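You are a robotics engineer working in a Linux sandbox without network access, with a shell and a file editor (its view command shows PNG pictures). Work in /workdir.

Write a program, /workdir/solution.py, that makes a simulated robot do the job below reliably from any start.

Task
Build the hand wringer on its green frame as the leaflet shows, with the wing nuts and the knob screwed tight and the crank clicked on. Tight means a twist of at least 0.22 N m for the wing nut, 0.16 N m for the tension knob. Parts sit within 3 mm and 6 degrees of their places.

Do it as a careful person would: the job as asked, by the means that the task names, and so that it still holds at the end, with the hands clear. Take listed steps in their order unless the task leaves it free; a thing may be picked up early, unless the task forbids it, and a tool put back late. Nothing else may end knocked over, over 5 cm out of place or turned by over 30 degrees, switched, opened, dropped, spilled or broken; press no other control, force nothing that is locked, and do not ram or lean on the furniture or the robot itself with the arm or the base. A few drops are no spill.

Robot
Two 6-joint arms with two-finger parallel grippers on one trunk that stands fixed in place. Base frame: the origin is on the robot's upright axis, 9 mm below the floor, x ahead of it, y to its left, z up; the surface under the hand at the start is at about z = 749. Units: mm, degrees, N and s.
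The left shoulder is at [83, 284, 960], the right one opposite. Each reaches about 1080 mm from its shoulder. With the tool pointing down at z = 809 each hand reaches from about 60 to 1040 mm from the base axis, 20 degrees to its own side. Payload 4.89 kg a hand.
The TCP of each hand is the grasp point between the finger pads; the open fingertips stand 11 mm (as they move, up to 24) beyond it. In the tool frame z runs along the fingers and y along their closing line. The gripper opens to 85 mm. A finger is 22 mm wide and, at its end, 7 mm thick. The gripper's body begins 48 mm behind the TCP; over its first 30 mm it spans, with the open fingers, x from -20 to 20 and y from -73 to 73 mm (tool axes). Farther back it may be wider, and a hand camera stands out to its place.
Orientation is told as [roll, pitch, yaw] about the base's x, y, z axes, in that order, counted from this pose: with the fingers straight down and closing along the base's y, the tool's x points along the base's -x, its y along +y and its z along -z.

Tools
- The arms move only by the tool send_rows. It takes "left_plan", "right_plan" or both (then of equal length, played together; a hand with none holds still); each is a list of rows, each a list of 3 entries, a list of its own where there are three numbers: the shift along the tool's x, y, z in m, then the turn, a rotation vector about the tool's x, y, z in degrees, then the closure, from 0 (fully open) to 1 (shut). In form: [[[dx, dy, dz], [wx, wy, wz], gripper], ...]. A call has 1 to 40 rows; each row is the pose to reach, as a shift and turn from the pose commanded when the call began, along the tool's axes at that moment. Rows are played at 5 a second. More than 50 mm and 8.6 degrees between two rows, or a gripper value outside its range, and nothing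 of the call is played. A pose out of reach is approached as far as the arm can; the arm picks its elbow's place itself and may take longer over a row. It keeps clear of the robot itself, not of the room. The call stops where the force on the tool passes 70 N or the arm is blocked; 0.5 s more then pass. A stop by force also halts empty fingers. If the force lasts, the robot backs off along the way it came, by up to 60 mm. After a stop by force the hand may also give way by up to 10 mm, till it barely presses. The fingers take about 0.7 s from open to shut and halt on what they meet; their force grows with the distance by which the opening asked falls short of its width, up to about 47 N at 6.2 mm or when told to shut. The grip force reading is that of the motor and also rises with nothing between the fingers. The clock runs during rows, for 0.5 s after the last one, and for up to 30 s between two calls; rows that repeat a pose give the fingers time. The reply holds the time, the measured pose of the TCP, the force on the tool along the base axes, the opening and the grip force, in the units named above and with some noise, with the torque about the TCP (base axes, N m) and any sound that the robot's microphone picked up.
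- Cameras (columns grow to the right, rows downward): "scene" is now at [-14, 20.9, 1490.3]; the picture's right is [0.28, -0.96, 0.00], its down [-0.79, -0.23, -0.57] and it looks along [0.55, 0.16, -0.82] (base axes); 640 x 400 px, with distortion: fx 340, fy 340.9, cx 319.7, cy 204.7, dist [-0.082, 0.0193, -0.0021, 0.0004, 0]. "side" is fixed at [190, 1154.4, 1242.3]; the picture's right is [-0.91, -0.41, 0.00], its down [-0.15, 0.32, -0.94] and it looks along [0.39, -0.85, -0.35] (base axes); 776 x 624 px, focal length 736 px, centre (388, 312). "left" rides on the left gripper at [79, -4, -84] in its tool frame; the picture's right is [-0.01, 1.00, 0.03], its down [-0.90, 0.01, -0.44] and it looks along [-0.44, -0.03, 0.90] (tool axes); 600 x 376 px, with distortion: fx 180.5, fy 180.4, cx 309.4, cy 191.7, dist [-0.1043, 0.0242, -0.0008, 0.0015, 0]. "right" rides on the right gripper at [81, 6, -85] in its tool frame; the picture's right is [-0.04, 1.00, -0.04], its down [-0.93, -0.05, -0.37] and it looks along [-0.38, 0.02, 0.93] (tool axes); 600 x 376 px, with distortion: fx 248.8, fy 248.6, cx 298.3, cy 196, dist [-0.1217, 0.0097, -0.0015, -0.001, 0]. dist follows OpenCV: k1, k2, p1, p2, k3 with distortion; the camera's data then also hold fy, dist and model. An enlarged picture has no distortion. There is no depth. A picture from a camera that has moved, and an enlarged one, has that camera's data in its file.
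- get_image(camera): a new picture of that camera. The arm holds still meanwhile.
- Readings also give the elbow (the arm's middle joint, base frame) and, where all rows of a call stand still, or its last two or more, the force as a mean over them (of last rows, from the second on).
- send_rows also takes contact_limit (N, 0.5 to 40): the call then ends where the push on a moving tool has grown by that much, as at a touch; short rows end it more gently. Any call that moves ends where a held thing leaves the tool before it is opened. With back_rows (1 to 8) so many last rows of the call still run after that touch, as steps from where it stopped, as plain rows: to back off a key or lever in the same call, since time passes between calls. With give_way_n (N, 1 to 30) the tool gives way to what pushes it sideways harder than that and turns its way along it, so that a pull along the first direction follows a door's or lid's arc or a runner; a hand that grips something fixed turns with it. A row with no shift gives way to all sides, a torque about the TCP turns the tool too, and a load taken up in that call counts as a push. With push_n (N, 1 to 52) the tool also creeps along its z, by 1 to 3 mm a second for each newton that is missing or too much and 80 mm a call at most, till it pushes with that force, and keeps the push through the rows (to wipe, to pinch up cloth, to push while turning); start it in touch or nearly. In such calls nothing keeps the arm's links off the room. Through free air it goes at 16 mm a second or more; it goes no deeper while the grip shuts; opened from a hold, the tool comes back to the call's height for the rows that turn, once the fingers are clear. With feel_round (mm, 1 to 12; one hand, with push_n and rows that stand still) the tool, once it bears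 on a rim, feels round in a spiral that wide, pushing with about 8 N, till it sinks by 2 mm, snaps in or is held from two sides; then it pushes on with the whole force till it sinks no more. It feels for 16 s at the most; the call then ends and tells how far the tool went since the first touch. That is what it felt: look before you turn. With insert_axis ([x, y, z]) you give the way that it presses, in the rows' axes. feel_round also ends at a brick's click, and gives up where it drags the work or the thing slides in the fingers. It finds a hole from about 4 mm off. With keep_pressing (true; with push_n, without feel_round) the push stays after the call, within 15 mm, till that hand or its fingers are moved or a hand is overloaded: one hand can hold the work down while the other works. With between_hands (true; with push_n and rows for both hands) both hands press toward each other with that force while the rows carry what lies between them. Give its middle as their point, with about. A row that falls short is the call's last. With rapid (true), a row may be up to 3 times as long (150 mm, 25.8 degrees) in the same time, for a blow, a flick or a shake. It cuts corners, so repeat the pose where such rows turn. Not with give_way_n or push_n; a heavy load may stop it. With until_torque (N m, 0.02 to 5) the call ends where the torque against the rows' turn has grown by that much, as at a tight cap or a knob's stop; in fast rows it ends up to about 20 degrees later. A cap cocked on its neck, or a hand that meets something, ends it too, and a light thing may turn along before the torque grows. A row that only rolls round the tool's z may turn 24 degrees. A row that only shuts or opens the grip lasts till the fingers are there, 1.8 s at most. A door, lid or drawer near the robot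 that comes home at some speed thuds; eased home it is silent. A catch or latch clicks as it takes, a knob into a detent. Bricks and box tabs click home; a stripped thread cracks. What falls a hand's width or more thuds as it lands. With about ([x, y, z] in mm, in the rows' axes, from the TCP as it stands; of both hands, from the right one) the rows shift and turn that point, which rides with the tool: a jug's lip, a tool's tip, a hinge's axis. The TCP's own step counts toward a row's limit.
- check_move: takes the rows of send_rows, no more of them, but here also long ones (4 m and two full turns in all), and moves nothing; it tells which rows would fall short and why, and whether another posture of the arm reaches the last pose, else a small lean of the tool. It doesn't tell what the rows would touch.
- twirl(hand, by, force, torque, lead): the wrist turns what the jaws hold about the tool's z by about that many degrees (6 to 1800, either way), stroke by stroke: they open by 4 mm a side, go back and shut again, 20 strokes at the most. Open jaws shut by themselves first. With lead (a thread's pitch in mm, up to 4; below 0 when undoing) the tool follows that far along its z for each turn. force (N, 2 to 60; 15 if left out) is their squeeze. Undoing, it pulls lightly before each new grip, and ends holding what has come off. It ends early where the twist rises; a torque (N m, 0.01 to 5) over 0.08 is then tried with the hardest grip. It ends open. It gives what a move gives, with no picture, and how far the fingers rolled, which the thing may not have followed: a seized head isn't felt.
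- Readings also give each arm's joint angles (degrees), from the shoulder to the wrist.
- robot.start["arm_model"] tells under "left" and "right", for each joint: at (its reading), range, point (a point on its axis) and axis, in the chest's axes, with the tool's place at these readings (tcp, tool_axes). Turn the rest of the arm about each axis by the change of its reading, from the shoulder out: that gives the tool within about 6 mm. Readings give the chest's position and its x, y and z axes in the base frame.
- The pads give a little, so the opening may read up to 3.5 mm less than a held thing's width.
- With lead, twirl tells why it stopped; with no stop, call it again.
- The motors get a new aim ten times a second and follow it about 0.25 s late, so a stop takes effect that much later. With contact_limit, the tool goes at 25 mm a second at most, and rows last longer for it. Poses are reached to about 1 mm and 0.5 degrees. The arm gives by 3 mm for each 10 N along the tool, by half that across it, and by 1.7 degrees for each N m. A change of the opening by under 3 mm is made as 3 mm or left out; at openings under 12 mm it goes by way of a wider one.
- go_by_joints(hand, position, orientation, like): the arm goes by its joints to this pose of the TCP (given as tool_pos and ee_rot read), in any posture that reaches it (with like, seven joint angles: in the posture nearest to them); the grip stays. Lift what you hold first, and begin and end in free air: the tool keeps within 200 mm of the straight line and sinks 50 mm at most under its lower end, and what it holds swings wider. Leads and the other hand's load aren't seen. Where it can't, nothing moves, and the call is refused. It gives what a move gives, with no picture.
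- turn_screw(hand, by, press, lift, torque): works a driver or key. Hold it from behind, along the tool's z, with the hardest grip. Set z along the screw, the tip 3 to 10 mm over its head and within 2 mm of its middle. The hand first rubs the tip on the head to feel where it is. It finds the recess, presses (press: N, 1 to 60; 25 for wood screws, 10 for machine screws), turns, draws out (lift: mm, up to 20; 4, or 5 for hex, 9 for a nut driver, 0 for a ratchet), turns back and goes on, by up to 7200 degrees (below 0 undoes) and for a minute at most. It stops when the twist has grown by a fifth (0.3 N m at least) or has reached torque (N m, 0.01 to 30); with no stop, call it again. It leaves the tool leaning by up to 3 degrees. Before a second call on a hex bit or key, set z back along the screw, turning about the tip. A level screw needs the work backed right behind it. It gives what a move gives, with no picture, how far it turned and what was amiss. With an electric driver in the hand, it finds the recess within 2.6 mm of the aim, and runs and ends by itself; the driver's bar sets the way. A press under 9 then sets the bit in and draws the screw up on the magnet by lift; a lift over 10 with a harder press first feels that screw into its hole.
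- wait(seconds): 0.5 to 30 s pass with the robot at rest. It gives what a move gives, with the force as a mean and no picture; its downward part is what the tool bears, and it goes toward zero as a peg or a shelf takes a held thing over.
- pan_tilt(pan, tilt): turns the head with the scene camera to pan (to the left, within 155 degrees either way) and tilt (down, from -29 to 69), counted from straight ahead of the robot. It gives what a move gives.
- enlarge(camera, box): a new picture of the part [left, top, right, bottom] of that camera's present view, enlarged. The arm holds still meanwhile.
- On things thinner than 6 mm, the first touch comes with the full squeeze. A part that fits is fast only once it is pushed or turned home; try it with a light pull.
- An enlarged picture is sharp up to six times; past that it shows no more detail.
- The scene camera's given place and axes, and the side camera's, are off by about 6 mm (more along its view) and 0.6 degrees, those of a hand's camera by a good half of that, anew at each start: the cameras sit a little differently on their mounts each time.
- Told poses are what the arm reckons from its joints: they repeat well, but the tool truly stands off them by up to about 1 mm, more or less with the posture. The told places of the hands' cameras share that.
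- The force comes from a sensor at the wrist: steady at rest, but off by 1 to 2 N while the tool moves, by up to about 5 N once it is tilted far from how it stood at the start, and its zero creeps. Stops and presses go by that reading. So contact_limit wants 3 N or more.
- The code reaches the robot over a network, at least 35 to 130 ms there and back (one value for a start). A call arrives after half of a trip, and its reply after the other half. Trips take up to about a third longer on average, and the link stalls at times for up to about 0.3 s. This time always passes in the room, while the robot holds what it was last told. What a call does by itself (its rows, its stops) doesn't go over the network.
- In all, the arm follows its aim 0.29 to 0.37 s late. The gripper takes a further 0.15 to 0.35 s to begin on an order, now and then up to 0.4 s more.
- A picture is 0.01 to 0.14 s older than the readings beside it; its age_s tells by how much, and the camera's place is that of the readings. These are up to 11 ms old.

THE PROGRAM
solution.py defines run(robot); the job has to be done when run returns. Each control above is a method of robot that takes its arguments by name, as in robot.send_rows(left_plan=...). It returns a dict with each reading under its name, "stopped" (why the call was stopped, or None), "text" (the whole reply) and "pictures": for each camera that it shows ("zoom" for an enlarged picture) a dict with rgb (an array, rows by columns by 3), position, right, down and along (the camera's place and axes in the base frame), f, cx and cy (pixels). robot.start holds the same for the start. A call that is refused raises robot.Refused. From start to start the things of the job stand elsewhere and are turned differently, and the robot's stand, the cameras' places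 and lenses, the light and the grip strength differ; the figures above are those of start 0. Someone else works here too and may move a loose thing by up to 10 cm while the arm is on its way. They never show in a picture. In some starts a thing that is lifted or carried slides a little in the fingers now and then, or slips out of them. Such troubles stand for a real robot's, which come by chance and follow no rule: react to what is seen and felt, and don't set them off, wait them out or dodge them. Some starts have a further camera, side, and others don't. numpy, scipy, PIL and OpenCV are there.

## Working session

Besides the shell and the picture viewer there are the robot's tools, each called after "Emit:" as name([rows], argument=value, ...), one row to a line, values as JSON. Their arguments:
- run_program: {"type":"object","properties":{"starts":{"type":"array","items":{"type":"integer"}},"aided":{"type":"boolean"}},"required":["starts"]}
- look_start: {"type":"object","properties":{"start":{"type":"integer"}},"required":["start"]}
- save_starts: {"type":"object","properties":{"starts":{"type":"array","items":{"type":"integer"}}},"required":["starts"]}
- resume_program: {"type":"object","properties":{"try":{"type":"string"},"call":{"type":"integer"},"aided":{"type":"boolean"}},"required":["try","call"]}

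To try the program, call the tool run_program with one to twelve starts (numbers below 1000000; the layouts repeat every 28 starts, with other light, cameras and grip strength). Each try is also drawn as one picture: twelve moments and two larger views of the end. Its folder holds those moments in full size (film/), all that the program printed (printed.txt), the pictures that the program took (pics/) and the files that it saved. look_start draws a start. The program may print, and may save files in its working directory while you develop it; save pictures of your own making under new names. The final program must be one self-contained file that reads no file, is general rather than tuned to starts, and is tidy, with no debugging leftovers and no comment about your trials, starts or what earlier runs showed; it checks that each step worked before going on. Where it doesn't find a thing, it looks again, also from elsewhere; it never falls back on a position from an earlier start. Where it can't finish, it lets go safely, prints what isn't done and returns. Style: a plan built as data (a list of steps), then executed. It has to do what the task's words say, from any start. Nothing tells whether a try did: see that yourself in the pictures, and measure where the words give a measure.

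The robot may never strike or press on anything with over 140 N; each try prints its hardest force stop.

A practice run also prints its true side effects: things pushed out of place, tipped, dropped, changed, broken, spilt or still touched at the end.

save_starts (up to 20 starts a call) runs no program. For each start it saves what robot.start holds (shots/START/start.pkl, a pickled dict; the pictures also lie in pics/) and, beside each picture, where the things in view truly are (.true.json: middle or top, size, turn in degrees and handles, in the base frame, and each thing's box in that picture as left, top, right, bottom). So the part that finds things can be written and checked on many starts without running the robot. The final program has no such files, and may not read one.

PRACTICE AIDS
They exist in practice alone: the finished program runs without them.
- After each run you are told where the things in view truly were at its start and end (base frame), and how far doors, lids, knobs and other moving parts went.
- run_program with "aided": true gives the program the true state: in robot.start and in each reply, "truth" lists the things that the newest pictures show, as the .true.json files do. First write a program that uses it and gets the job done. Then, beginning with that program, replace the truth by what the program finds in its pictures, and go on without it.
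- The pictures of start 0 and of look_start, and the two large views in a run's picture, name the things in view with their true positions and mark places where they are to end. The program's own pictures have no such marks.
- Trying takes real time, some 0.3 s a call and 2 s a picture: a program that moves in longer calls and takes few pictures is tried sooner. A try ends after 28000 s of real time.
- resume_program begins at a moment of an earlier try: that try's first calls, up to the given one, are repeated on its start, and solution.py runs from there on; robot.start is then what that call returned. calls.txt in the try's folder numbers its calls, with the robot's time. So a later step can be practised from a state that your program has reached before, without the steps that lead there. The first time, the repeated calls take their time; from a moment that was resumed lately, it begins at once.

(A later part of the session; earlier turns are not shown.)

```bash
cd /workdir/dev; cat p1_geom.py p2_parts.py
```

```text
import functools
import itertools
import math
from dataclasses import dataclass, replace

import cv2
import numpy as np
from scipy.optimize import least_squares
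from scipy.spatial import ConvexHull, KDTree
from scipy.spatial.transform import Rotation


# ---------------------------------------------------------------- poses (4 x 4 matrices, mm and degrees)

def shift(x=0.0, y=0.0, z=0.0):
    T = np.eye(4)
    T[:3, 3] = x, y, z
    return T


def turn(x=0.0, y=0.0, z=0.0):
    T = np.eye(4)
    T[:3, :3] = cv2.Rodrigues(np.radians(np.array([x, y, z], float)))[0]
    return T


def motion(six):
    """The pose that is shifted by the first three numbers and turned by the last three."""
    T = turn(*six[3:])
    T[:3, 3] = six[:3]
    return T


def six_of(T):
    return np.r_[T[:3, 3], Rotation.from_matrix(T[:3, :3]).as_rotvec(degrees=True)]


def inv(T):
    U = np.eye(4)
    U[:3, :3] = T[:3, :3].T
    U[:3, 3] = -T[:3, :3].T @ T[:3, 3]
    return U


def apply(T, points):
    return np.asarray(points, float) @ T[:3, :3].T + T[:3, 3]


def unit(v):
    v = np.asarray(v, float)
    return v / np.maximum(np.linalg.norm(v, axis=-1, keepdims=True), 1e-9)


def heading(v):
    return math.degrees(math.atan2(v[1], v[0]))


def upright(pose):
    return shift(*pose[:3, 3]) @ turn(z=heading(pose[:3, 0]))


def wrap(angle, period=360.0):
    return (angle + period / 2) % period - period / 2


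def apart(A, B):
    """Distance and angle between two poses."""
    d = six_of(inv(A) @ B)
    return np.linalg.norm(d[:3]), np.linalg.norm(d[3:])


# ---------------------------------------------------------------- shapes made of convex solids

def box(xs, ys, zs):
    return np.array([(x, y, z) for x in xs for y in ys for z in zs], float)


def pm(half):
    return -half, half


def lathe(profile, at=(0, 0, 0), axis=2, sides=24):
    """A solid of revolution from (radius, height) pairs."""
    a = np.arange(sides) * 2 * np.pi / sides
    points = np.vstack([np.c_[r * np.cos(a), r * np.sin(a), np.full(sides, h)] for r, h in profile])
    return np.roll(points, axis + 1, axis=1) + at


def mirrored(solids, *axes):
    for axis in axes:
        solids = list(solids) + [s * np.where(np.arange(3) == axis, -1, 1) for s in solids]
    return solids


class Shape:
    """A union of convex solids, with the rims of its holes, and points strewn along its edges."""

    def __init__(self, solids, rims=(), step=2.0):
        self.solids = solids
        self.corners = np.vstack(list(solids) + [ring for ring, _ in rims])
        planes, edges, first = [], [], 0
        for k, solid in enumerate(solids):
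            hull = ConvexHull(solid)
            planes.append(np.unique(hull.equations.round(5), axis=0))
            for i, (triangle, others) in enumerate(zip(hull.simplices, hull.neighbors)):
                for opposite, j in enumerate(others):
                    n1, n2 = hull.equations[i, :3], hull.equations[j, :3]
                    if i < j and n1 @ n2 < 0.9995:
                        edges.append((*(np.delete(triangle, opposite) + first), k, *n1, *n2))
            first += len(solid)
        for ring, normal in rims:
            edges += [(first + i, first + (i + 1) % len(ring), -1, *normal, *normal) for i in range(len(ring))]
            first += len(ring)
        self.planes = np.vstack(planes)
        self.starts = np.cumsum([0] + [len(p) for p in planes[:-1]])
        self._strew(np.array(edges), step)
        self.low, self.high = self.corners.min(0), self.corners.max(0)
        self.centre = (self.low + self.high) / 2
        self.radius = np.linalg.norm(self.corners - self.centre, axis=1).max()
        skin = np.vstack([self.corners, self.points])
        self.skin = skin[np.unique(np.round(skin / 4), axis=0, return_index=True)[1]]

    def _strew(self, edges, step):
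        ends = edges[:, :2].astype(int)
        length = np.linalg.norm(self.corners[ends[:, 1]] - self.corners[ends[:, 0]], axis=1)
        count = np.maximum(1, np.round(length / step)).astype(int)
        which = np.repeat(np.arange(len(edges)), count)
        part = np.concatenate([(np.arange(n) + 0.5) / n for n in count])
        a, b = self.corners[ends[which, 0]], self.corners[ends[which, 1]]
        points, n1, n2 = a + (b - a) * part[:, None], edges[which, 3:6], edges[which, 6:9]
        rim = edges[which, 2] < 0
        off1 = self.depth(points + 0.1 * unit(n1 - n2) + 0.02 * n1) > 0
        off2 = self.depth(points + 0.1 * unit(n2 - n1) + 0.02 * n2) > 0
        ahead = self.depth(points + 0.1 * unit(n1 + n2)) > 0
        keep = rim | ~(off1 | off2) | ((off1 != off2) & ahead)
        self.points, self.along = points[keep], unit(b - a)[keep]
        self.n1, self.n2 = n1[keep], n2[keep]
        self.sharp = (rim | ((n1 * n2).sum(1) < 0.87))[keep]
        self.weight = (length / count / step)[which][keep]
        self.ends, self.part = ends[which][keep], part[keep]

    def depth(self, points):
        """How deep each point lies inside the shape (negative outside)."""
        height = points @ self.planes[:, :3].T + self.planes[:, 3]
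        return -np.maximum.reduceat(height, self.starts, axis=1).min(1)

    def hides(self, eye, points, slack=0.5):
        """Whether the shape lies between the eye and each point."""
        ray = (points - eye).astype(np.float32)
        rate = ray @ self.planes[:, :3].T.astype(np.float32)
        rate[np.abs(rate) < 1e-6] = 1e-6
        at = -(self.planes[:, :3] @ eye + self.planes[:, 3] + 0.05).astype(np.float32) / rate
        enter = np.maximum.reduceat(np.where(rate < 0, at, 0), self.starts, axis=1)
        leave = np.minimum.reduceat(np.where(rate > 0, at, 1), self.starts, axis=1)
        return ((leave - enter) * np.linalg.norm(ray, axis=1)[:, None] > slack * 0.1).any(1)

    def edges_seen(self, eye, most=None):
        """Indices of the edge points that show from the eye, and which of them are on an outline."""
        to_eye = eye - self.points
        f1, f2 = (self.n1 * to_eye).sum(1) > 0, (self.n2 * to_eye).sum(1) > 0
        index = np.flatnonzero((f1 != f2) | (self.sharp & f1))
        if most and len(index) > most:
            index = index[np.linspace(0, len(index) - 1, most).astype(int)]
        index = index[~self.hides(eye, self.points[index])]
        return index, (f1 != f2)[index]


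def distance(shape, pose, other, other_pose, limit):
    """About how far two shapes are apart, up to the limit; negative where they overlap."""
    T = inv(other_pose) @ pose
    if np.linalg.norm(apply(T, shape.centre) - other.centre) < shape.radius + other.radius + limit:
        for a, b, U in ((shape, other, T), (other, shape, inv(T))):
            points = apply(U, a.skin)
            points = points[((points > b.low - limit) & (points < b.high + limit)).all(1)]
            if len(points):
                limit = min(limit, -b.depth(points).max())
    return limit


# ---------------------------------------------------------------- pictures

class Picture:
    """A picture with its camera. A hand's picture keeps the tool's pose, so the camera's mount can be corrected."""

    def __init__(self, data, pose=None, tool=None):
        self.rgb = data["rgb"]
        self.height, self.width = self.rgb.shape[:2]
        self.f = np.array([data["f"], data.get("fy", data["f"])], float)
        self.centre = np.array([data["cx"], data["cy"]], float)
        self.dist = None if data.get("dist") is None else np.array(data["dist"], float)
        self.pose = camera_pose(data) if pose is None else pose
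        self.tool = tool
        self.smooth = cv2.GaussianBlur(np.sqrt(self.rgb.astype(np.float32) + 6) * 16, (0, 0), 0.8)

    def pixels(self, points):
        """Pixels of points that are given in the camera's axes."""
        xy = points[:, :2] / np.maximum(points[:, 2:], 1.0)
        if self.dist is not None:
            k1, k2, p1, p2, _ = self.dist
            x, y = xy.T
            r2 = np.minimum(x * x + y * y, 0.9 / (3 * abs(k1)) if k2 < 0.45 * k1 * k1 else 9)
            xy = xy * (1 + k1 * r2 + k2 * r2 * r2)[:, None] + np.c_[2 * p1 * x * y + p2 * (r2 + 2 * x * x),
                                                                    2 * p2 * x * y + p1 * (r2 + 2 * y * y)]
        return xy * self.f + self.centre

    def project(self, points):
        return self.pixels(apply(inv(self.pose), np.atleast_2d(points)))

    def inside(self, uv, margin=0):
        return (uv >= margin).all(-1) & (uv <= np.array([self.width, self.height]) - 1 - margin).all(-1)

    def rays(self, uv):
        xy = (np.atleast_2d(uv) - self.centre) / self.f
        if self.dist is not None:
            xy = cv2.undistortPointsIter(xy[:, None].astype(float), np.eye(3), self.dist, None, None,
                                         (cv2.TERM_CRITERIA_COUNT, 30, 0))[:, 0]
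        return unit(np.c_[xy, np.ones(len(xy))] @ self.pose[:3, :3].T)

    def on_level(self, uv, z):
        """Where the rays of these pixels meet the level z."""
        rays = self.rays(uv)
        return self.pose[:3, 3] + rays * (z - self.pose[2, 3]) / np.minimum(rays[:, 2:], -0.05)

    def scale(self, point):
        """Pixels to the millimetre at a point."""
        return self.f[0] / max((point - self.pose[:3, 3]) @ self.pose[:3, 2], 30.0)


def camera_pose(data):
    T = shift(*data["position"])
    T[:3, :3] = Rotation.from_matrix(np.c_[data["right"], data["down"], data["along"]]).as_matrix()
    return T


def sample(image, uv):
    uv = uv.astype(np.float32)
    flat = uv.reshape(len(uv), -1, 2)
    values = cv2.remap(image, flat[..., 0], flat[..., 1], cv2.INTER_LINEAR, borderMode=cv2.BORDER_REPLICATE)
    return values.reshape(uv.shape[:-1] + image.shape[2:])


# ---------------------------------------------------------------- fitting a shape to the edges in pictures

def shown_edges(picture, shape, in_camera, screens=(), most=700):
    """The edge points that show when the shape has this pose in the camera's axes: indices, pixels, normals,
    and which are on an outline. Screens are other shapes, with their poses in the base frame, that may hide it."""
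    index, outline = shape.edges_seen(inv(in_camera)[:3, 3], most)
    points = apply(in_camera, shape.points[index])
    uv = picture.pixels(points)
    along = picture.pixels(points + 0.2 * shape.along[index] @ in_camera[:3, :3].T) - uv
    keep = picture.inside(uv, 3) & (points[:, 2] > 20)
    keep &= np.linalg.norm(along, axis=1) * points[:, 2] > 0.05 * picture.f[0]
    for screen, pose in screens:
        if keep.any():
            T = inv(pose) @ picture.pose
            keep[keep] = ~screen.hides(T[:3, 3], apply(T, points[keep]))
    return index[keep], uv[keep], unit(along[keep])[:, ::-1] * [1, -1], outline[keep]


def edge_offsets(picture, uv, normal, reach, choices=3):
    """The strongest edges across each point within reach pixels: their offsets and strengths."""
    steps = np.arange(-math.ceil(reach) - 2, math.ceil(reach) + 3)
    line = uv[:, None] + normal[:, None] * steps[:, None]
    side = (normal[:, ::-1] * [1, -1])[:, None]
    profile = sum(sample(picture.smooth, line + k * side) for k in (-2, -1, 0, 1, 2)) / 5
    slope = np.linalg.norm(profile[:, 2:] - profile[:, :-2], axis=2) / 2
    before, here, after = slope[:, :-2], slope[:, 1:-1], slope[:, 2:]
    peak = np.where((here > before) & (here >= after), here, 0)
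    offset = steps[2:-2] + 0.5 * (before - after) / np.minimum(before - 2 * here + after, -1e-6)
    best = np.argsort(-peak, axis=1)[:, :choices]
    return np.take_along_axis(offset, best, 1), np.take_along_axis(peak, best, 1)


def edge_matches(picture, shape, in_camera, reach, screens, most=700):
    """For the shape's edge points: their indices, normals and which are on an outline; where the picture has edges
    across them within reach (mm), how far these are trusted, and the reach in pixels. None if the shape is hidden."""
    index, uv, normal, outline = shown_edges(picture, shape, in_camera, screens, most)
    if len(index) < 5:
        return None
    width = max(reach * picture.f[0] / np.median(apply(in_camera, shape.points[index])[:, 2]), 2.0)
    offset, strength = edge_offsets(picture, uv, normal, width)
    trust = np.clip((strength - 1.0) / np.where(outline, 9.0, 6.0)[:, None], 0, 1)
    return index, normal, outline, (uv * normal).sum(1)[:, None] + offset, trust, width


def promise(picture, shape, in_camera, screens):
    """A quick measure of how well the picture's edges agree with this pose."""
    match = edge_matches(picture, shape, in_camera, 1.2, screens, 200)
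    return match[4].max(1).mean() if match else 0


def evidence(picture, shape, pose, screens):
    """The length (mm) of the picture's edges that the shape accounts for, less that of its edges which are not there."""
    index, uv, normal, _ = shown_edges(picture, shape, inv(picture.pose) @ pose, screens, None)
    if len(index) < 5:
        return 0
    scale = picture.scale(apply(pose, shape.centre))
    offset, strength = edge_offsets(picture, uv, normal, max(0.7 * scale, 1), 1)
    held = np.clip((strength[:, 0] - 1) / 3, 0, 1)
    uv = uv + normal * offset * (held[:, None] > 0)
    gaps = uv[:, None] - uv
    same = (np.linalg.norm(gaps, axis=2) < 5 * scale) & (np.abs((gaps * normal).sum(2)) < 1.5)
    return 10 * (held - 0.5) @ (shape.weight[index] / (same @ shape.weight[index]))


@dataclass
class Fit:
    x: np.ndarray
    support: float = 0.0      # the share of the outline that has an edge under it
    merit: float = 0.0        # how closely all its edges are met


def fit_edges(views, shape, place, spread, reaches, screens=(), start=0.0):
    """Finds the numbers x for which the shape, at place(x, picture) in each camera's axes, lies on the pictures'
    edges. spread tells how far each number may be from zero; reaches (mm) are the search widths, round by round."""
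    x, spread = np.zeros(len(spread)) + start, np.asarray(spread, float)
    for reach in reaches:
        matches = [(picture, edge_matches(picture, shape, place(x, picture), reach, screens)) for picture in views]
        matches = [(picture, *match) for picture, match in matches if match]
        for narrowing in (0.7, 0.5, 0.35, 0.3):
            lhs, rhs, held, shown = np.diag(1 / spread ** 2), -x / spread ** 2, np.zeros(2), np.full(2, 1e-9)
            for picture, index, normal, outline, found, trust, width in matches:
                def across(y):
                    return (picture.pixels(apply(place(y, picture), shape.points[index])) * normal).sum(1)
                now = across(x)
                slope = np.stack([(across(x + 0.01 * e) - now) / 0.01 for e in np.eye(len(x))], 1)
                miss = found - now[:, None]
                vote = trust * np.exp(-0.5 * (miss / max(width * narrowing, 0.7)) ** 2)
                pick = vote.argmax(1)[:, None]
                miss, vote = np.take_along_axis(miss, pick, 1)[:, 0], np.take_along_axis(vote, pick, 1)[:, 0]
                length = shape.weight[index]
                lhs += slope.T @ (slope * (0.5 * vote * length)[:, None])
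< truncated lines 333-350 >
...g the given axes (those of the base if none are given)."""
    pivot = shift(*apply(pose, shape.centre))
    if axes is not None:
        pivot[:3, :3] = axes[:3, :3]
    rest = inv(pivot) @ pose

    def place(x, picture):
        return inv(picture.pose) @ pivot @ motion(x) @ rest
    fit = fit_edges(views, shape, place, spread, reaches, screens)
    if shake:
        fit = shaken(fit, views, shape, place, spread, screens)
    return pivot @ motion(fit.x) @ rest, fit.support


# ---------------------------------------------------------------- the gripper

X, Y, Z = np.eye(3)
FULL_GAP = 85.0


def fingertip(gap):
    """How far the fingertips stand beyond the TCP at this opening."""
    return math.sqrt(57.5 ** 2 - (37 - (FULL_GAP - gap) / 2) ** 2) - 33


def slab(half, outline):
    return np.array([(x, y, z) for y, z in outline for x in pm(half)], float)


@functools.lru_cache(None)
def gripper(gap, whole=True):
    """The gripper in the tool's axes, at an opening of whole millimetres; if whole, with its wrist and camera."""
    y, t = gap / 2, fingertip(gap)
    swing = math.asin(37 / 57.5) - math.asin((37 - (FULL_GAP - gap) / 2) / 57.5)
    ky = 30.6 + 31.5 * math.cos(swing) + 3.75 * math.sin(swing)
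    kz = -83.5 + 31.5 * math.sin(swing) - 3.75 * math.cos(swing)
    finger = [box(pm(11), (y, y + 7), (t - 37.5, t)),
              slab(7.5, [(y + 7, t - 4), (y + 12.5, t - 6), (y + 13, t - 38), (y + 7, t - 38)]),
              slab(13.5, [(y + 7, t - 42), (y + 28, t - 44), (y + 31, t - 49), (ky + 6, kz), (ky, kz - 6), (ky - 6, kz)]),
              slab(19.5, [(y + 2, t - 43), (y + 8, t - 38), (y + 14, t - 44), (19, -82), (8, -77)]),
              slab(7, [(25, -90), (ky, kz - 6), (ky, kz + 6), (25, -78)])]
    body = [np.vstack([box(pm(17), pm(24), (-60,)), lathe([(39, -100), (39, -145)], sides=12)]),
            lathe([(41, -145), (41, -200)], sides=12), box((-55, -30), pm(25), (-130, -85)),
            apply(shift(86, 0, -94) @ turn(y=-25), box(pm(19), pm(21), pm(17))), box((35, 80), pm(8), (-130, -98))]
    return Shape(mirrored(finger, 1) + (body if whole else body[:1]), step=5.0)


@dataclass(eq=False)
class Grasp:
    pose: np.ndarray      # of the tool, in the part's axes
    width: float
    cost: float = 0.0
    slack: float = 13.0   # how much wider the fingers open

    @property
    def opening(self):
        return min(FULL_GAP, self.width + self.slack)

    def narrow(self):
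        return replace(self, slack=7.0)


ALL_ROUND = tuple(range(-180, 180, 15))


def pinches(points, closing, width, beyond, tilts=(0,), approach=-Z):
    """Grasps that close through one of the points and whose fingertips reach so far beyond it; the tool is
    tilted about the closing line, and either way round. Earlier points and depths are the better ones."""
    found = []
    for (i, point), (j, depth), tilt in itertools.product(enumerate(points), enumerate(beyond), tilts):
        z = turn(*closing * tilt)[:3, :3] @ approach
        T = shift(*(point + z * (depth - fingertip(width))))
        T[:3, :3] = np.c_[np.cross(closing, z), closing, z]
        found += [Grasp(T @ turn(z=spin), width, 0.5 * i + j + abs(tilt) / 15) for spin in (0, 180)]
    return found


def along(ys, z):
    return [(0, y, z) for y in ys]


# ---------------------------------------------------------------- the wringer
# The frame's axes: x across it, y along the rollers toward the gears, z up from the table under its middle.

POST_Y, POST_TOP, SLOT_FLOOR, STUD_TOP = 105.0, 198.0, 58.0, 226.3
GREY_AXIS, WHITE_AXIS, BRIDGE_TOP, BOSS_TOP, BAR_TOP = 82.0, 127.5, 210.0, 218.0, 191.0
STUDS = ((-26.0, POST_Y), (26.0, -POST_Y))


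def rim(radius, at, axis=2, side=1):
    return lathe([(radius, 0)], at, axis, 16), side * np.eye(3)[axis]


def peg(radius, bottom, top, x=0.0, y=0.0, chamfer=1.2):
    return lathe([(radius, bottom), (radius, top - chamfer), (radius - chamfer, top)], (x, y, 0), sides=16)


def frame_shape():
    post = np.vstack([box((10.5, 36), (100, 110), (SLOT_FLOOR, POST_TOP - 5)), box((13.5, 36), (101.5, 108.5), (POST_TOP,))])
    solids = mirrored([post, box((30.2, 83.8), (73.2, 99.8), (73, 80)), peg(3.5, 80, 91.3, 60, 82)], 0, 1)
    solids += mirrored([box(pm(36), (100, 110), (8, SLOT_FLOOR)), box(pm(19.8), (88, 91), (8, 12))], 1)
    solids += mirrored([box((28, 31), pm(59.8), (8, 12)), box((32.8, 36.6), (110, 149), (50, 60)),
                        box((24, 32.8), (110, 117), (50, 59))], 0)
    solids += [box(pm(44.6), (-121.8, 150.5), (0, 8)), box(pm(36.6), (110, 149), (8, 50)),
               box(pm(36.6), (149, 152.3), (50, 60.5))]
    for x, y in STUDS:
        solids += [peg(4, POST_TOP, STUD_TOP, x, y, 1.0), peg(3.85, POST_TOP, 208.3, -x, y)]
    return Shape(solids, step=3.0)


def bearing_solids():
    horn = np.vstack([box((10.3, 18), (5.7, 11.7), (14,)), box((11.8, 18), (7.1, 11.7), (23,))])
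    return [box(pm(10), pm(5.7), (0, 14))] + mirrored([box(pm(18), (5.7, 11.7), (0, 14))], 1) + mirrored([horn], 0, 1)


def roller_solids():
    return [lathe([(21, -91.5), (23, -89.5), (23, 89.5), (21, 91.5)], axis=1, sides=32),
            lathe([(9.9, -120.5), (9.9, 120.5)], axis=1), lathe([(25.8, 120.5), (25.8, 132.5)], axis=1)]


def pan_outline(inset, z):
    corner = np.array([(19.9, 79.9, z)]) + (6 - inset) * np.array([X, unit(X + Y), Y])
    return np.vstack([corner, corner[::-1] * [-1, 1, 1], corner * [-1, -1, 1], corner[::-1] * [1, -1, 1]])


def nut_solids():
    outline = ((6, 1.8), (11.5, 1.8), (19.8, 12), (19.8, 21.3), (12.8, 21.3), (6, 10))
    return [lathe([(9, 0), (9, 11)])] + mirrored([np.array([(x, y, z) for x, z in outline for y in pm(1.8)])], 0)


def knob_solids():
    head = lathe([(10.2, 44.6), (19.1, 48.4), (19.1, 59), (17.6, 60.5)], sides=36)
    lobes = 1 + 0.04 * np.cos(6 * np.arctan2(head[:, 1:2], head[:, :1])) * [1, 1, 0]
    return [head * lobes, lathe([(4, 0), (4.9, 1), (4.9, 44.6)], sides=16)]


def leaflet_shape():
    lean = turn(y=30)
    cells = [box((0,), (y, y + 134.4), (z, z + 87))[[0, 1, 3, 2]] for y in (-201.6, -67.2, 67.2) for z in (8, 95, 182)]
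    return Shape([apply(lean, box((0, 2), pm(210), (0, 297)))], [(apply(lean, cell), -lean[:3, 0]) for cell in cells], step=6.0)


def spins(step, height=0.0):
    """Turns about z in these steps; with a height, also those of a part of that height turned upside down."""
    flips = [UPRIGHT] + [shift(z=height) @ turn(y=180)] * bool(height)
    return [flip @ turn(z=angle) for flip in flips for angle in range(0, 360, step)]


UPRIGHT = np.eye(4)


@dataclass(eq=False)
class Kind:
    name: str
    paints: str                   # of its solids, in order; the last one is for all the rest
    shape: Shape
    hollow: Shape = None          # its shape with the inner walls, where only these tell which way up it lies
    count: int = 1
    twins: tuple = (UPRIGHT,)     # turns that leave it the same
    faces: tuple = (UPRIGHT,)     # turns from its own axes to the ways in which it lies; it is set down on the first
    tumbled: tuple = ()           # further ways in which it may come to lie
    toppling: tuple = ()          # leans from which it topples onto the first face
    holds: tuple = ()             # grasps with which it is fitted
    others: tuple = ()            # further grasps, to move it or to turn it over on the table
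    raised: float = 0.0           # how far above the table it is kept
    round: bool = False           # whether its turn about its own z is of no account
    wrench: Grasp = None          # the grasp with which it is screwed down
    pitch: float = 0.0

    def __post_init__(self):
        self.faces = [self.resting(face, self.raised) for face in self.faces]
        self.tumbled = [self.resting(face, 0) for face in self.tumbled]
        self.toppling = [self.resting(face, 0) for face in self.toppling]

    def resting(self, face, height):
        x, y, _ = apply(face, self.shape.centre)
        return shift(-x, -y, height - apply(face, self.shape.corners)[:, 2].min()) @ face


LITTLE = (0, -15, 15)
SLIGHT = LITTLE + (-30, 30)
HALFWAY = (-45, 45, -37, 37, -53, 53)

FRAME = Kind("frame", "green", frame_shape())
UPPER_FRAME = Shape([solid for solid in FRAME.shape.solids if solid[:, 2].max() > 15], step=6.0)
PAN = Kind(
    "drip pan", "steel", Shape([np.vstack([pan_outline(0, 0), pan_outline(0, 21.7)])], [(pan_outline(2, 21.7), Z)]),
    hollow=Shape([box(pm(23.9), pm(83.9), (0, 2))] + mirrored([box((23.9, 25.9), pm(82), (0, 21.7))], 0)
                 + mirrored([box(pm(22), (83.9, 85.9), (0, 21.7))], 1)),
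    twins=spins(180), tumbled=[turn(x=180), turn(x=90), turn(y=90)],
    holds=pinches(along((22, 10, 35), 15), X, 52, (6,), LITTLE),
    others=pinches(along((0, 45), 15), X, 52, (6,), SLIGHT) + pinches(along((66,), 11), X, 52, (6, 1.5), ALL_ROUND)
    + pinches(along((0, 35), 7), X, 52, (6,), SLIGHT, Z)
    + pinches([(-14, y, 11) for y in (0, 70)], Z, 21.7, (6,), (0,) + HALFWAY, X))
PALE = Kind(
    "pale bearing block", "wood", Shape(bearing_solids(), step=1.0),
    count=2, twins=spins(180), tumbled=[turn(x=90), turn(y=90), turn(x=180)],
    holds=pinches([(0, 0, 9.5)], Y, 23.4, (4.5, 1.5, -0.5), SLIGHT + (-45, 45, -53, 53)),
    others=pinches([(0, 0, 9.5)], Y, 23.4, (4.5, 0), ALL_ROUND) + pinches([(0, 0, 9.5)], X, 36, (4.5, 0), ALL_ROUND))
DARK = Kind(
    "dark bearing block", "brown",
    Shape([solid * [1, 1, -1] + [0, 0, 23] for solid in bearing_solids()] + [peg(5.2, 23, 34, chamfer=2)], step=1.0),
    count=2, twins=spins(180), tumbled=[turn(x=90), turn(y=90), turn(x=126), turn(y=143.4)],
    holds=pinches([(0, 0, 17)], Y, 23.4, (4,), SLIGHT),
    others=pinches([(0, 0, 16)], Y, 23.4, (5, 0), ALL_ROUND) + pinches([(0, 0, 16)], X, 36, (5, 0), ALL_ROUND))
SPRING = Kind(
    "coil spring", "wire", Shape([lathe([(9.2, 0.5), (9.2, 27)])], [rim(6.8, (0, 0, 27)), rim(6.8, (0, 0, 0.5), side=-1)], step=1.0),
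    count=2, twins=spins(30, 27.5), tumbled=[turn(x=90)], round=True,
    holds=pinches([(0, 0, 17)], Y, 18.4, (5,), SLIGHT),
    others=pinches([(0, 0, 16)], Y, 18.4, (5, 0, -1.5), ALL_ROUND))
GREY = Kind(
    "grey roller", "grey steel", Shape(roller_solids() + [lathe([(6.3, -139), (6.3, -120.5)], axis=1)]),
    tumbled=[turn(x=0.8)], raised=4.9,
    holds=pinches(along((15, -15, 28), 0), X, 46, (11,), LITTLE))
WHITE = Kind("white roller", "white steel", Shape(roller_solids()), tumbled=[turn(x=0.8)], raised=4.9, holds=GREY.holds)
BAR = Kind(
    "pressure bar", "brown", Shape([box(pm(15), pm(98.4), (0, 12))] + mirrored([box(pm(9.7), (98.4, 115.2), (0, 12))], 1)),
    twins=spins(180, 12), tumbled=[turn(y=90)], toppling=[turn(y=40)],
    holds=pinches(along((0, 20, 40), 7), X, 30, (4.5, 2), LITTLE),
    others=pinches(along((60, 80), 7), X, 30, (4.5, 0), SLIGHT) + pinches([(-8, y, 6) for y in (0, 60)], Z, 12, (4,), (0,), X))
GUARD = Kind(
    "gear guard", "red",
    Shape([box(pm(31.9), (12.4, 14.9), (0, 107.7)), box(pm(29.4), (-14.9, 12.4), (105.2, 107.7))]
          + mirrored([box((29.4, 31.9), (-14.9, 12.4), (0, 107.7))], 0)),
    tumbled=[turn(x=90), turn(x=-90), turn(y=90), turn(y=-90), turn(x=180)],
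    holds=pinches([(0, 3, 97)], X, 64, (8,), SLIGHT),
    others=pinches([(0, 0, 95), (0, 0, 80)], X, 64, (8, 4), ALL_ROUND) + pinches([(-22, 0, 99), (22, 0, 99)], Y, 29.8, (8,), ALL_ROUND))
BRIDGE = Kind(
    "top bridge", "green",
    Shape([box(pm(13.9), pm(93.6), (0, 12)), lathe([(13, 12), (13, 20)])] + mirrored([box(pm(35.9), (93.6, 116.4), (0, 12))], 1),
          [rim(4.75, (x, y, 12)) for x in pm(26) for y in pm(POST_Y)] + [rim(6.6, (0, 0, 20))]),
    twins=spins(180), tumbled=[turn(x=175.6), turn(x=90), turn(y=90)], toppling=[turn(y=40)],
    holds=pinches(along((0, 20, 40), 7), X, 28, (4.5, 2), LITTLE),
    others=pinches(along((60, 75), 7), X, 28, (4.5, 0), SLIGHT) + pinches(along((101,), 6), X, 72, (4, -4.5), ALL_ROUND)
    + pinches(along((25, 60), 5), X, 28, (4.5,), LITTLE, Z) + pinches([(-6, y, 6) for y in pm(30)], Z, 12, (8,), (0,), X))
NUT = Kind(
    "wing nut", "brass", Shape(nut_solids(), [rim(3.9, (0, 0, 0), side=-1), rim(3.9, (0, 0, 11))], step=1.0),
    count=2, twins=spins(180), faces=[UPRIGHT] + [turn(x=90) @ turn(z=roll) for roll in (0, -21, 21)],
    tumbled=[turn(x=125)], toppling=[turn(x=36)], round=True,
    holds=pinches([(0, 0, 10.5)], X, 39.8, (1.3, -0.2, -1.9, -3.5), (0,) + HALFWAY),
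    others=pinches([(0, 0, 15)], X, 39.8, (2.2, 1), (-118, 118)) + pinches([(0, 0, 19)], X, 39.8, (7,), (-90, 90)),
    wrench=pinches([(0, 0, 16.5)], X, 39.8, (8,))[0], pitch=1.25)
KNOB = Kind(
    "tension knob", "black steel", Shape(knob_solids(), step=1.0),
    twins=spins(60), faces=[turn(x=90) @ turn(z=90), turn(x=90)], tumbled=[turn(x=72), turn(x=180)], round=True,
    holds=[grasp for grasp in pinches([(0, 0, 55)], Y, 38.9, (8,), HALFWAY) if grasp.pose[2, 0] < 0],      # its shaft in view
    others=pinches([(0, 0, 55)], Y, 38.9, (8, -4), ALL_ROUND) + pinches([(0, 0, 30), (0, 0, 15)], Y, 9.8, (4,), ALL_ROUND)
    + pinches([(0, 12, 53.5)], Z, 14, (4,), SLIGHT, -Y),
    wrench=pinches([(0, 0, 55)], Y, 38.9, (12,))[0], pitch=1.5)
BOARD = Kind(
    "feed board", "wood", Shape([box(pm(26), pm(97), (0, 12))], [rim(4.25, (0, y, 12)) for y in pm(82)]),
    count=2, twins=spins(180), tumbled=[turn(y=90)], toppling=[turn(y=40)],
    holds=[grasp for depth, tilts in ((4.5, (0,)), (2.5, pm(15)), (0, pm(30)), (-1.5, pm(37)))
           for grasp in pinches(along((0, 25, -25, 50, -50), 7), X, 52, (depth,), tilts)],
    others=pinches(along((75,), 7), X, 52, (4.5, 0), SLIGHT) + pinches([(-16, y, 6) for y in (0, *pm(60))], Z, 12, (8,), (0,), X))
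CRANK = Kind(
    "crank", "red red wood",
    Shape([lathe([(12.8, -23.5), (12.8, 0)], axis=1), box((0, 65.5), (-21.8, -12.2), pm(4.8)),
           lathe([(8.8, -21.8), (13, -32), (13, -76), (9, -82)], (58, 0, 0), axis=1)],
          [(box(pm(5.85), (0,), pm(5.85))[[0, 1, 3, 2]], Y)], step=1.5),
    tumbled=[turn(y=180)],
    holds=[g for side in (-Z, Z) for g in pinches([(58, -45, 0), (58, -62, 0)], X, 26, (10, 7, 5), SLIGHT, side)],
    others=[g for side in (-Z, Z) for g in pinches([(28, -17, 0)], Y, 9.8, (9, 4), SLIGHT, side)
            + pinches([(0, -12, 0)], Y, 23.5, (8, 4), SLIGHT, side)])
SQUARE = Shape([np.vstack([box(pm(5.5), (-17.3, 0), pm(5.5)), box(pm(4), (-18.8,), pm(4))]),      # the grey roller's end
                lathe([(9.9, 0), (9.9, 3.5)], axis=1)], step=0.7)
STAND = Kind(
    "wooden stand", "wood", Shape([box(pm(26), pm(26), (0, 3.3)), box(pm(20), pm(20), (3.3, 24))]),
    twins=spins(90), faces=[UPRIGHT, turn(x=180)])
CRADLE = Kind("cradle", "wood", Shape([box(pm(20), pm(49), (0, 5))] + mirrored([box(pm(72), (48, 62), (0, 8))], 1)))
LEAFLET = Kind("leaflet", "print", leaflet_shape())
FACING = (FRAME, LEAFLET)      # these face the robot
LOOSE = (GUARD, BRIDGE, CRANK, BOARD, BAR, GREY, WHITE, PAN, KNOB, STAND, DARK, NUT, PALE, SPRING)
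```

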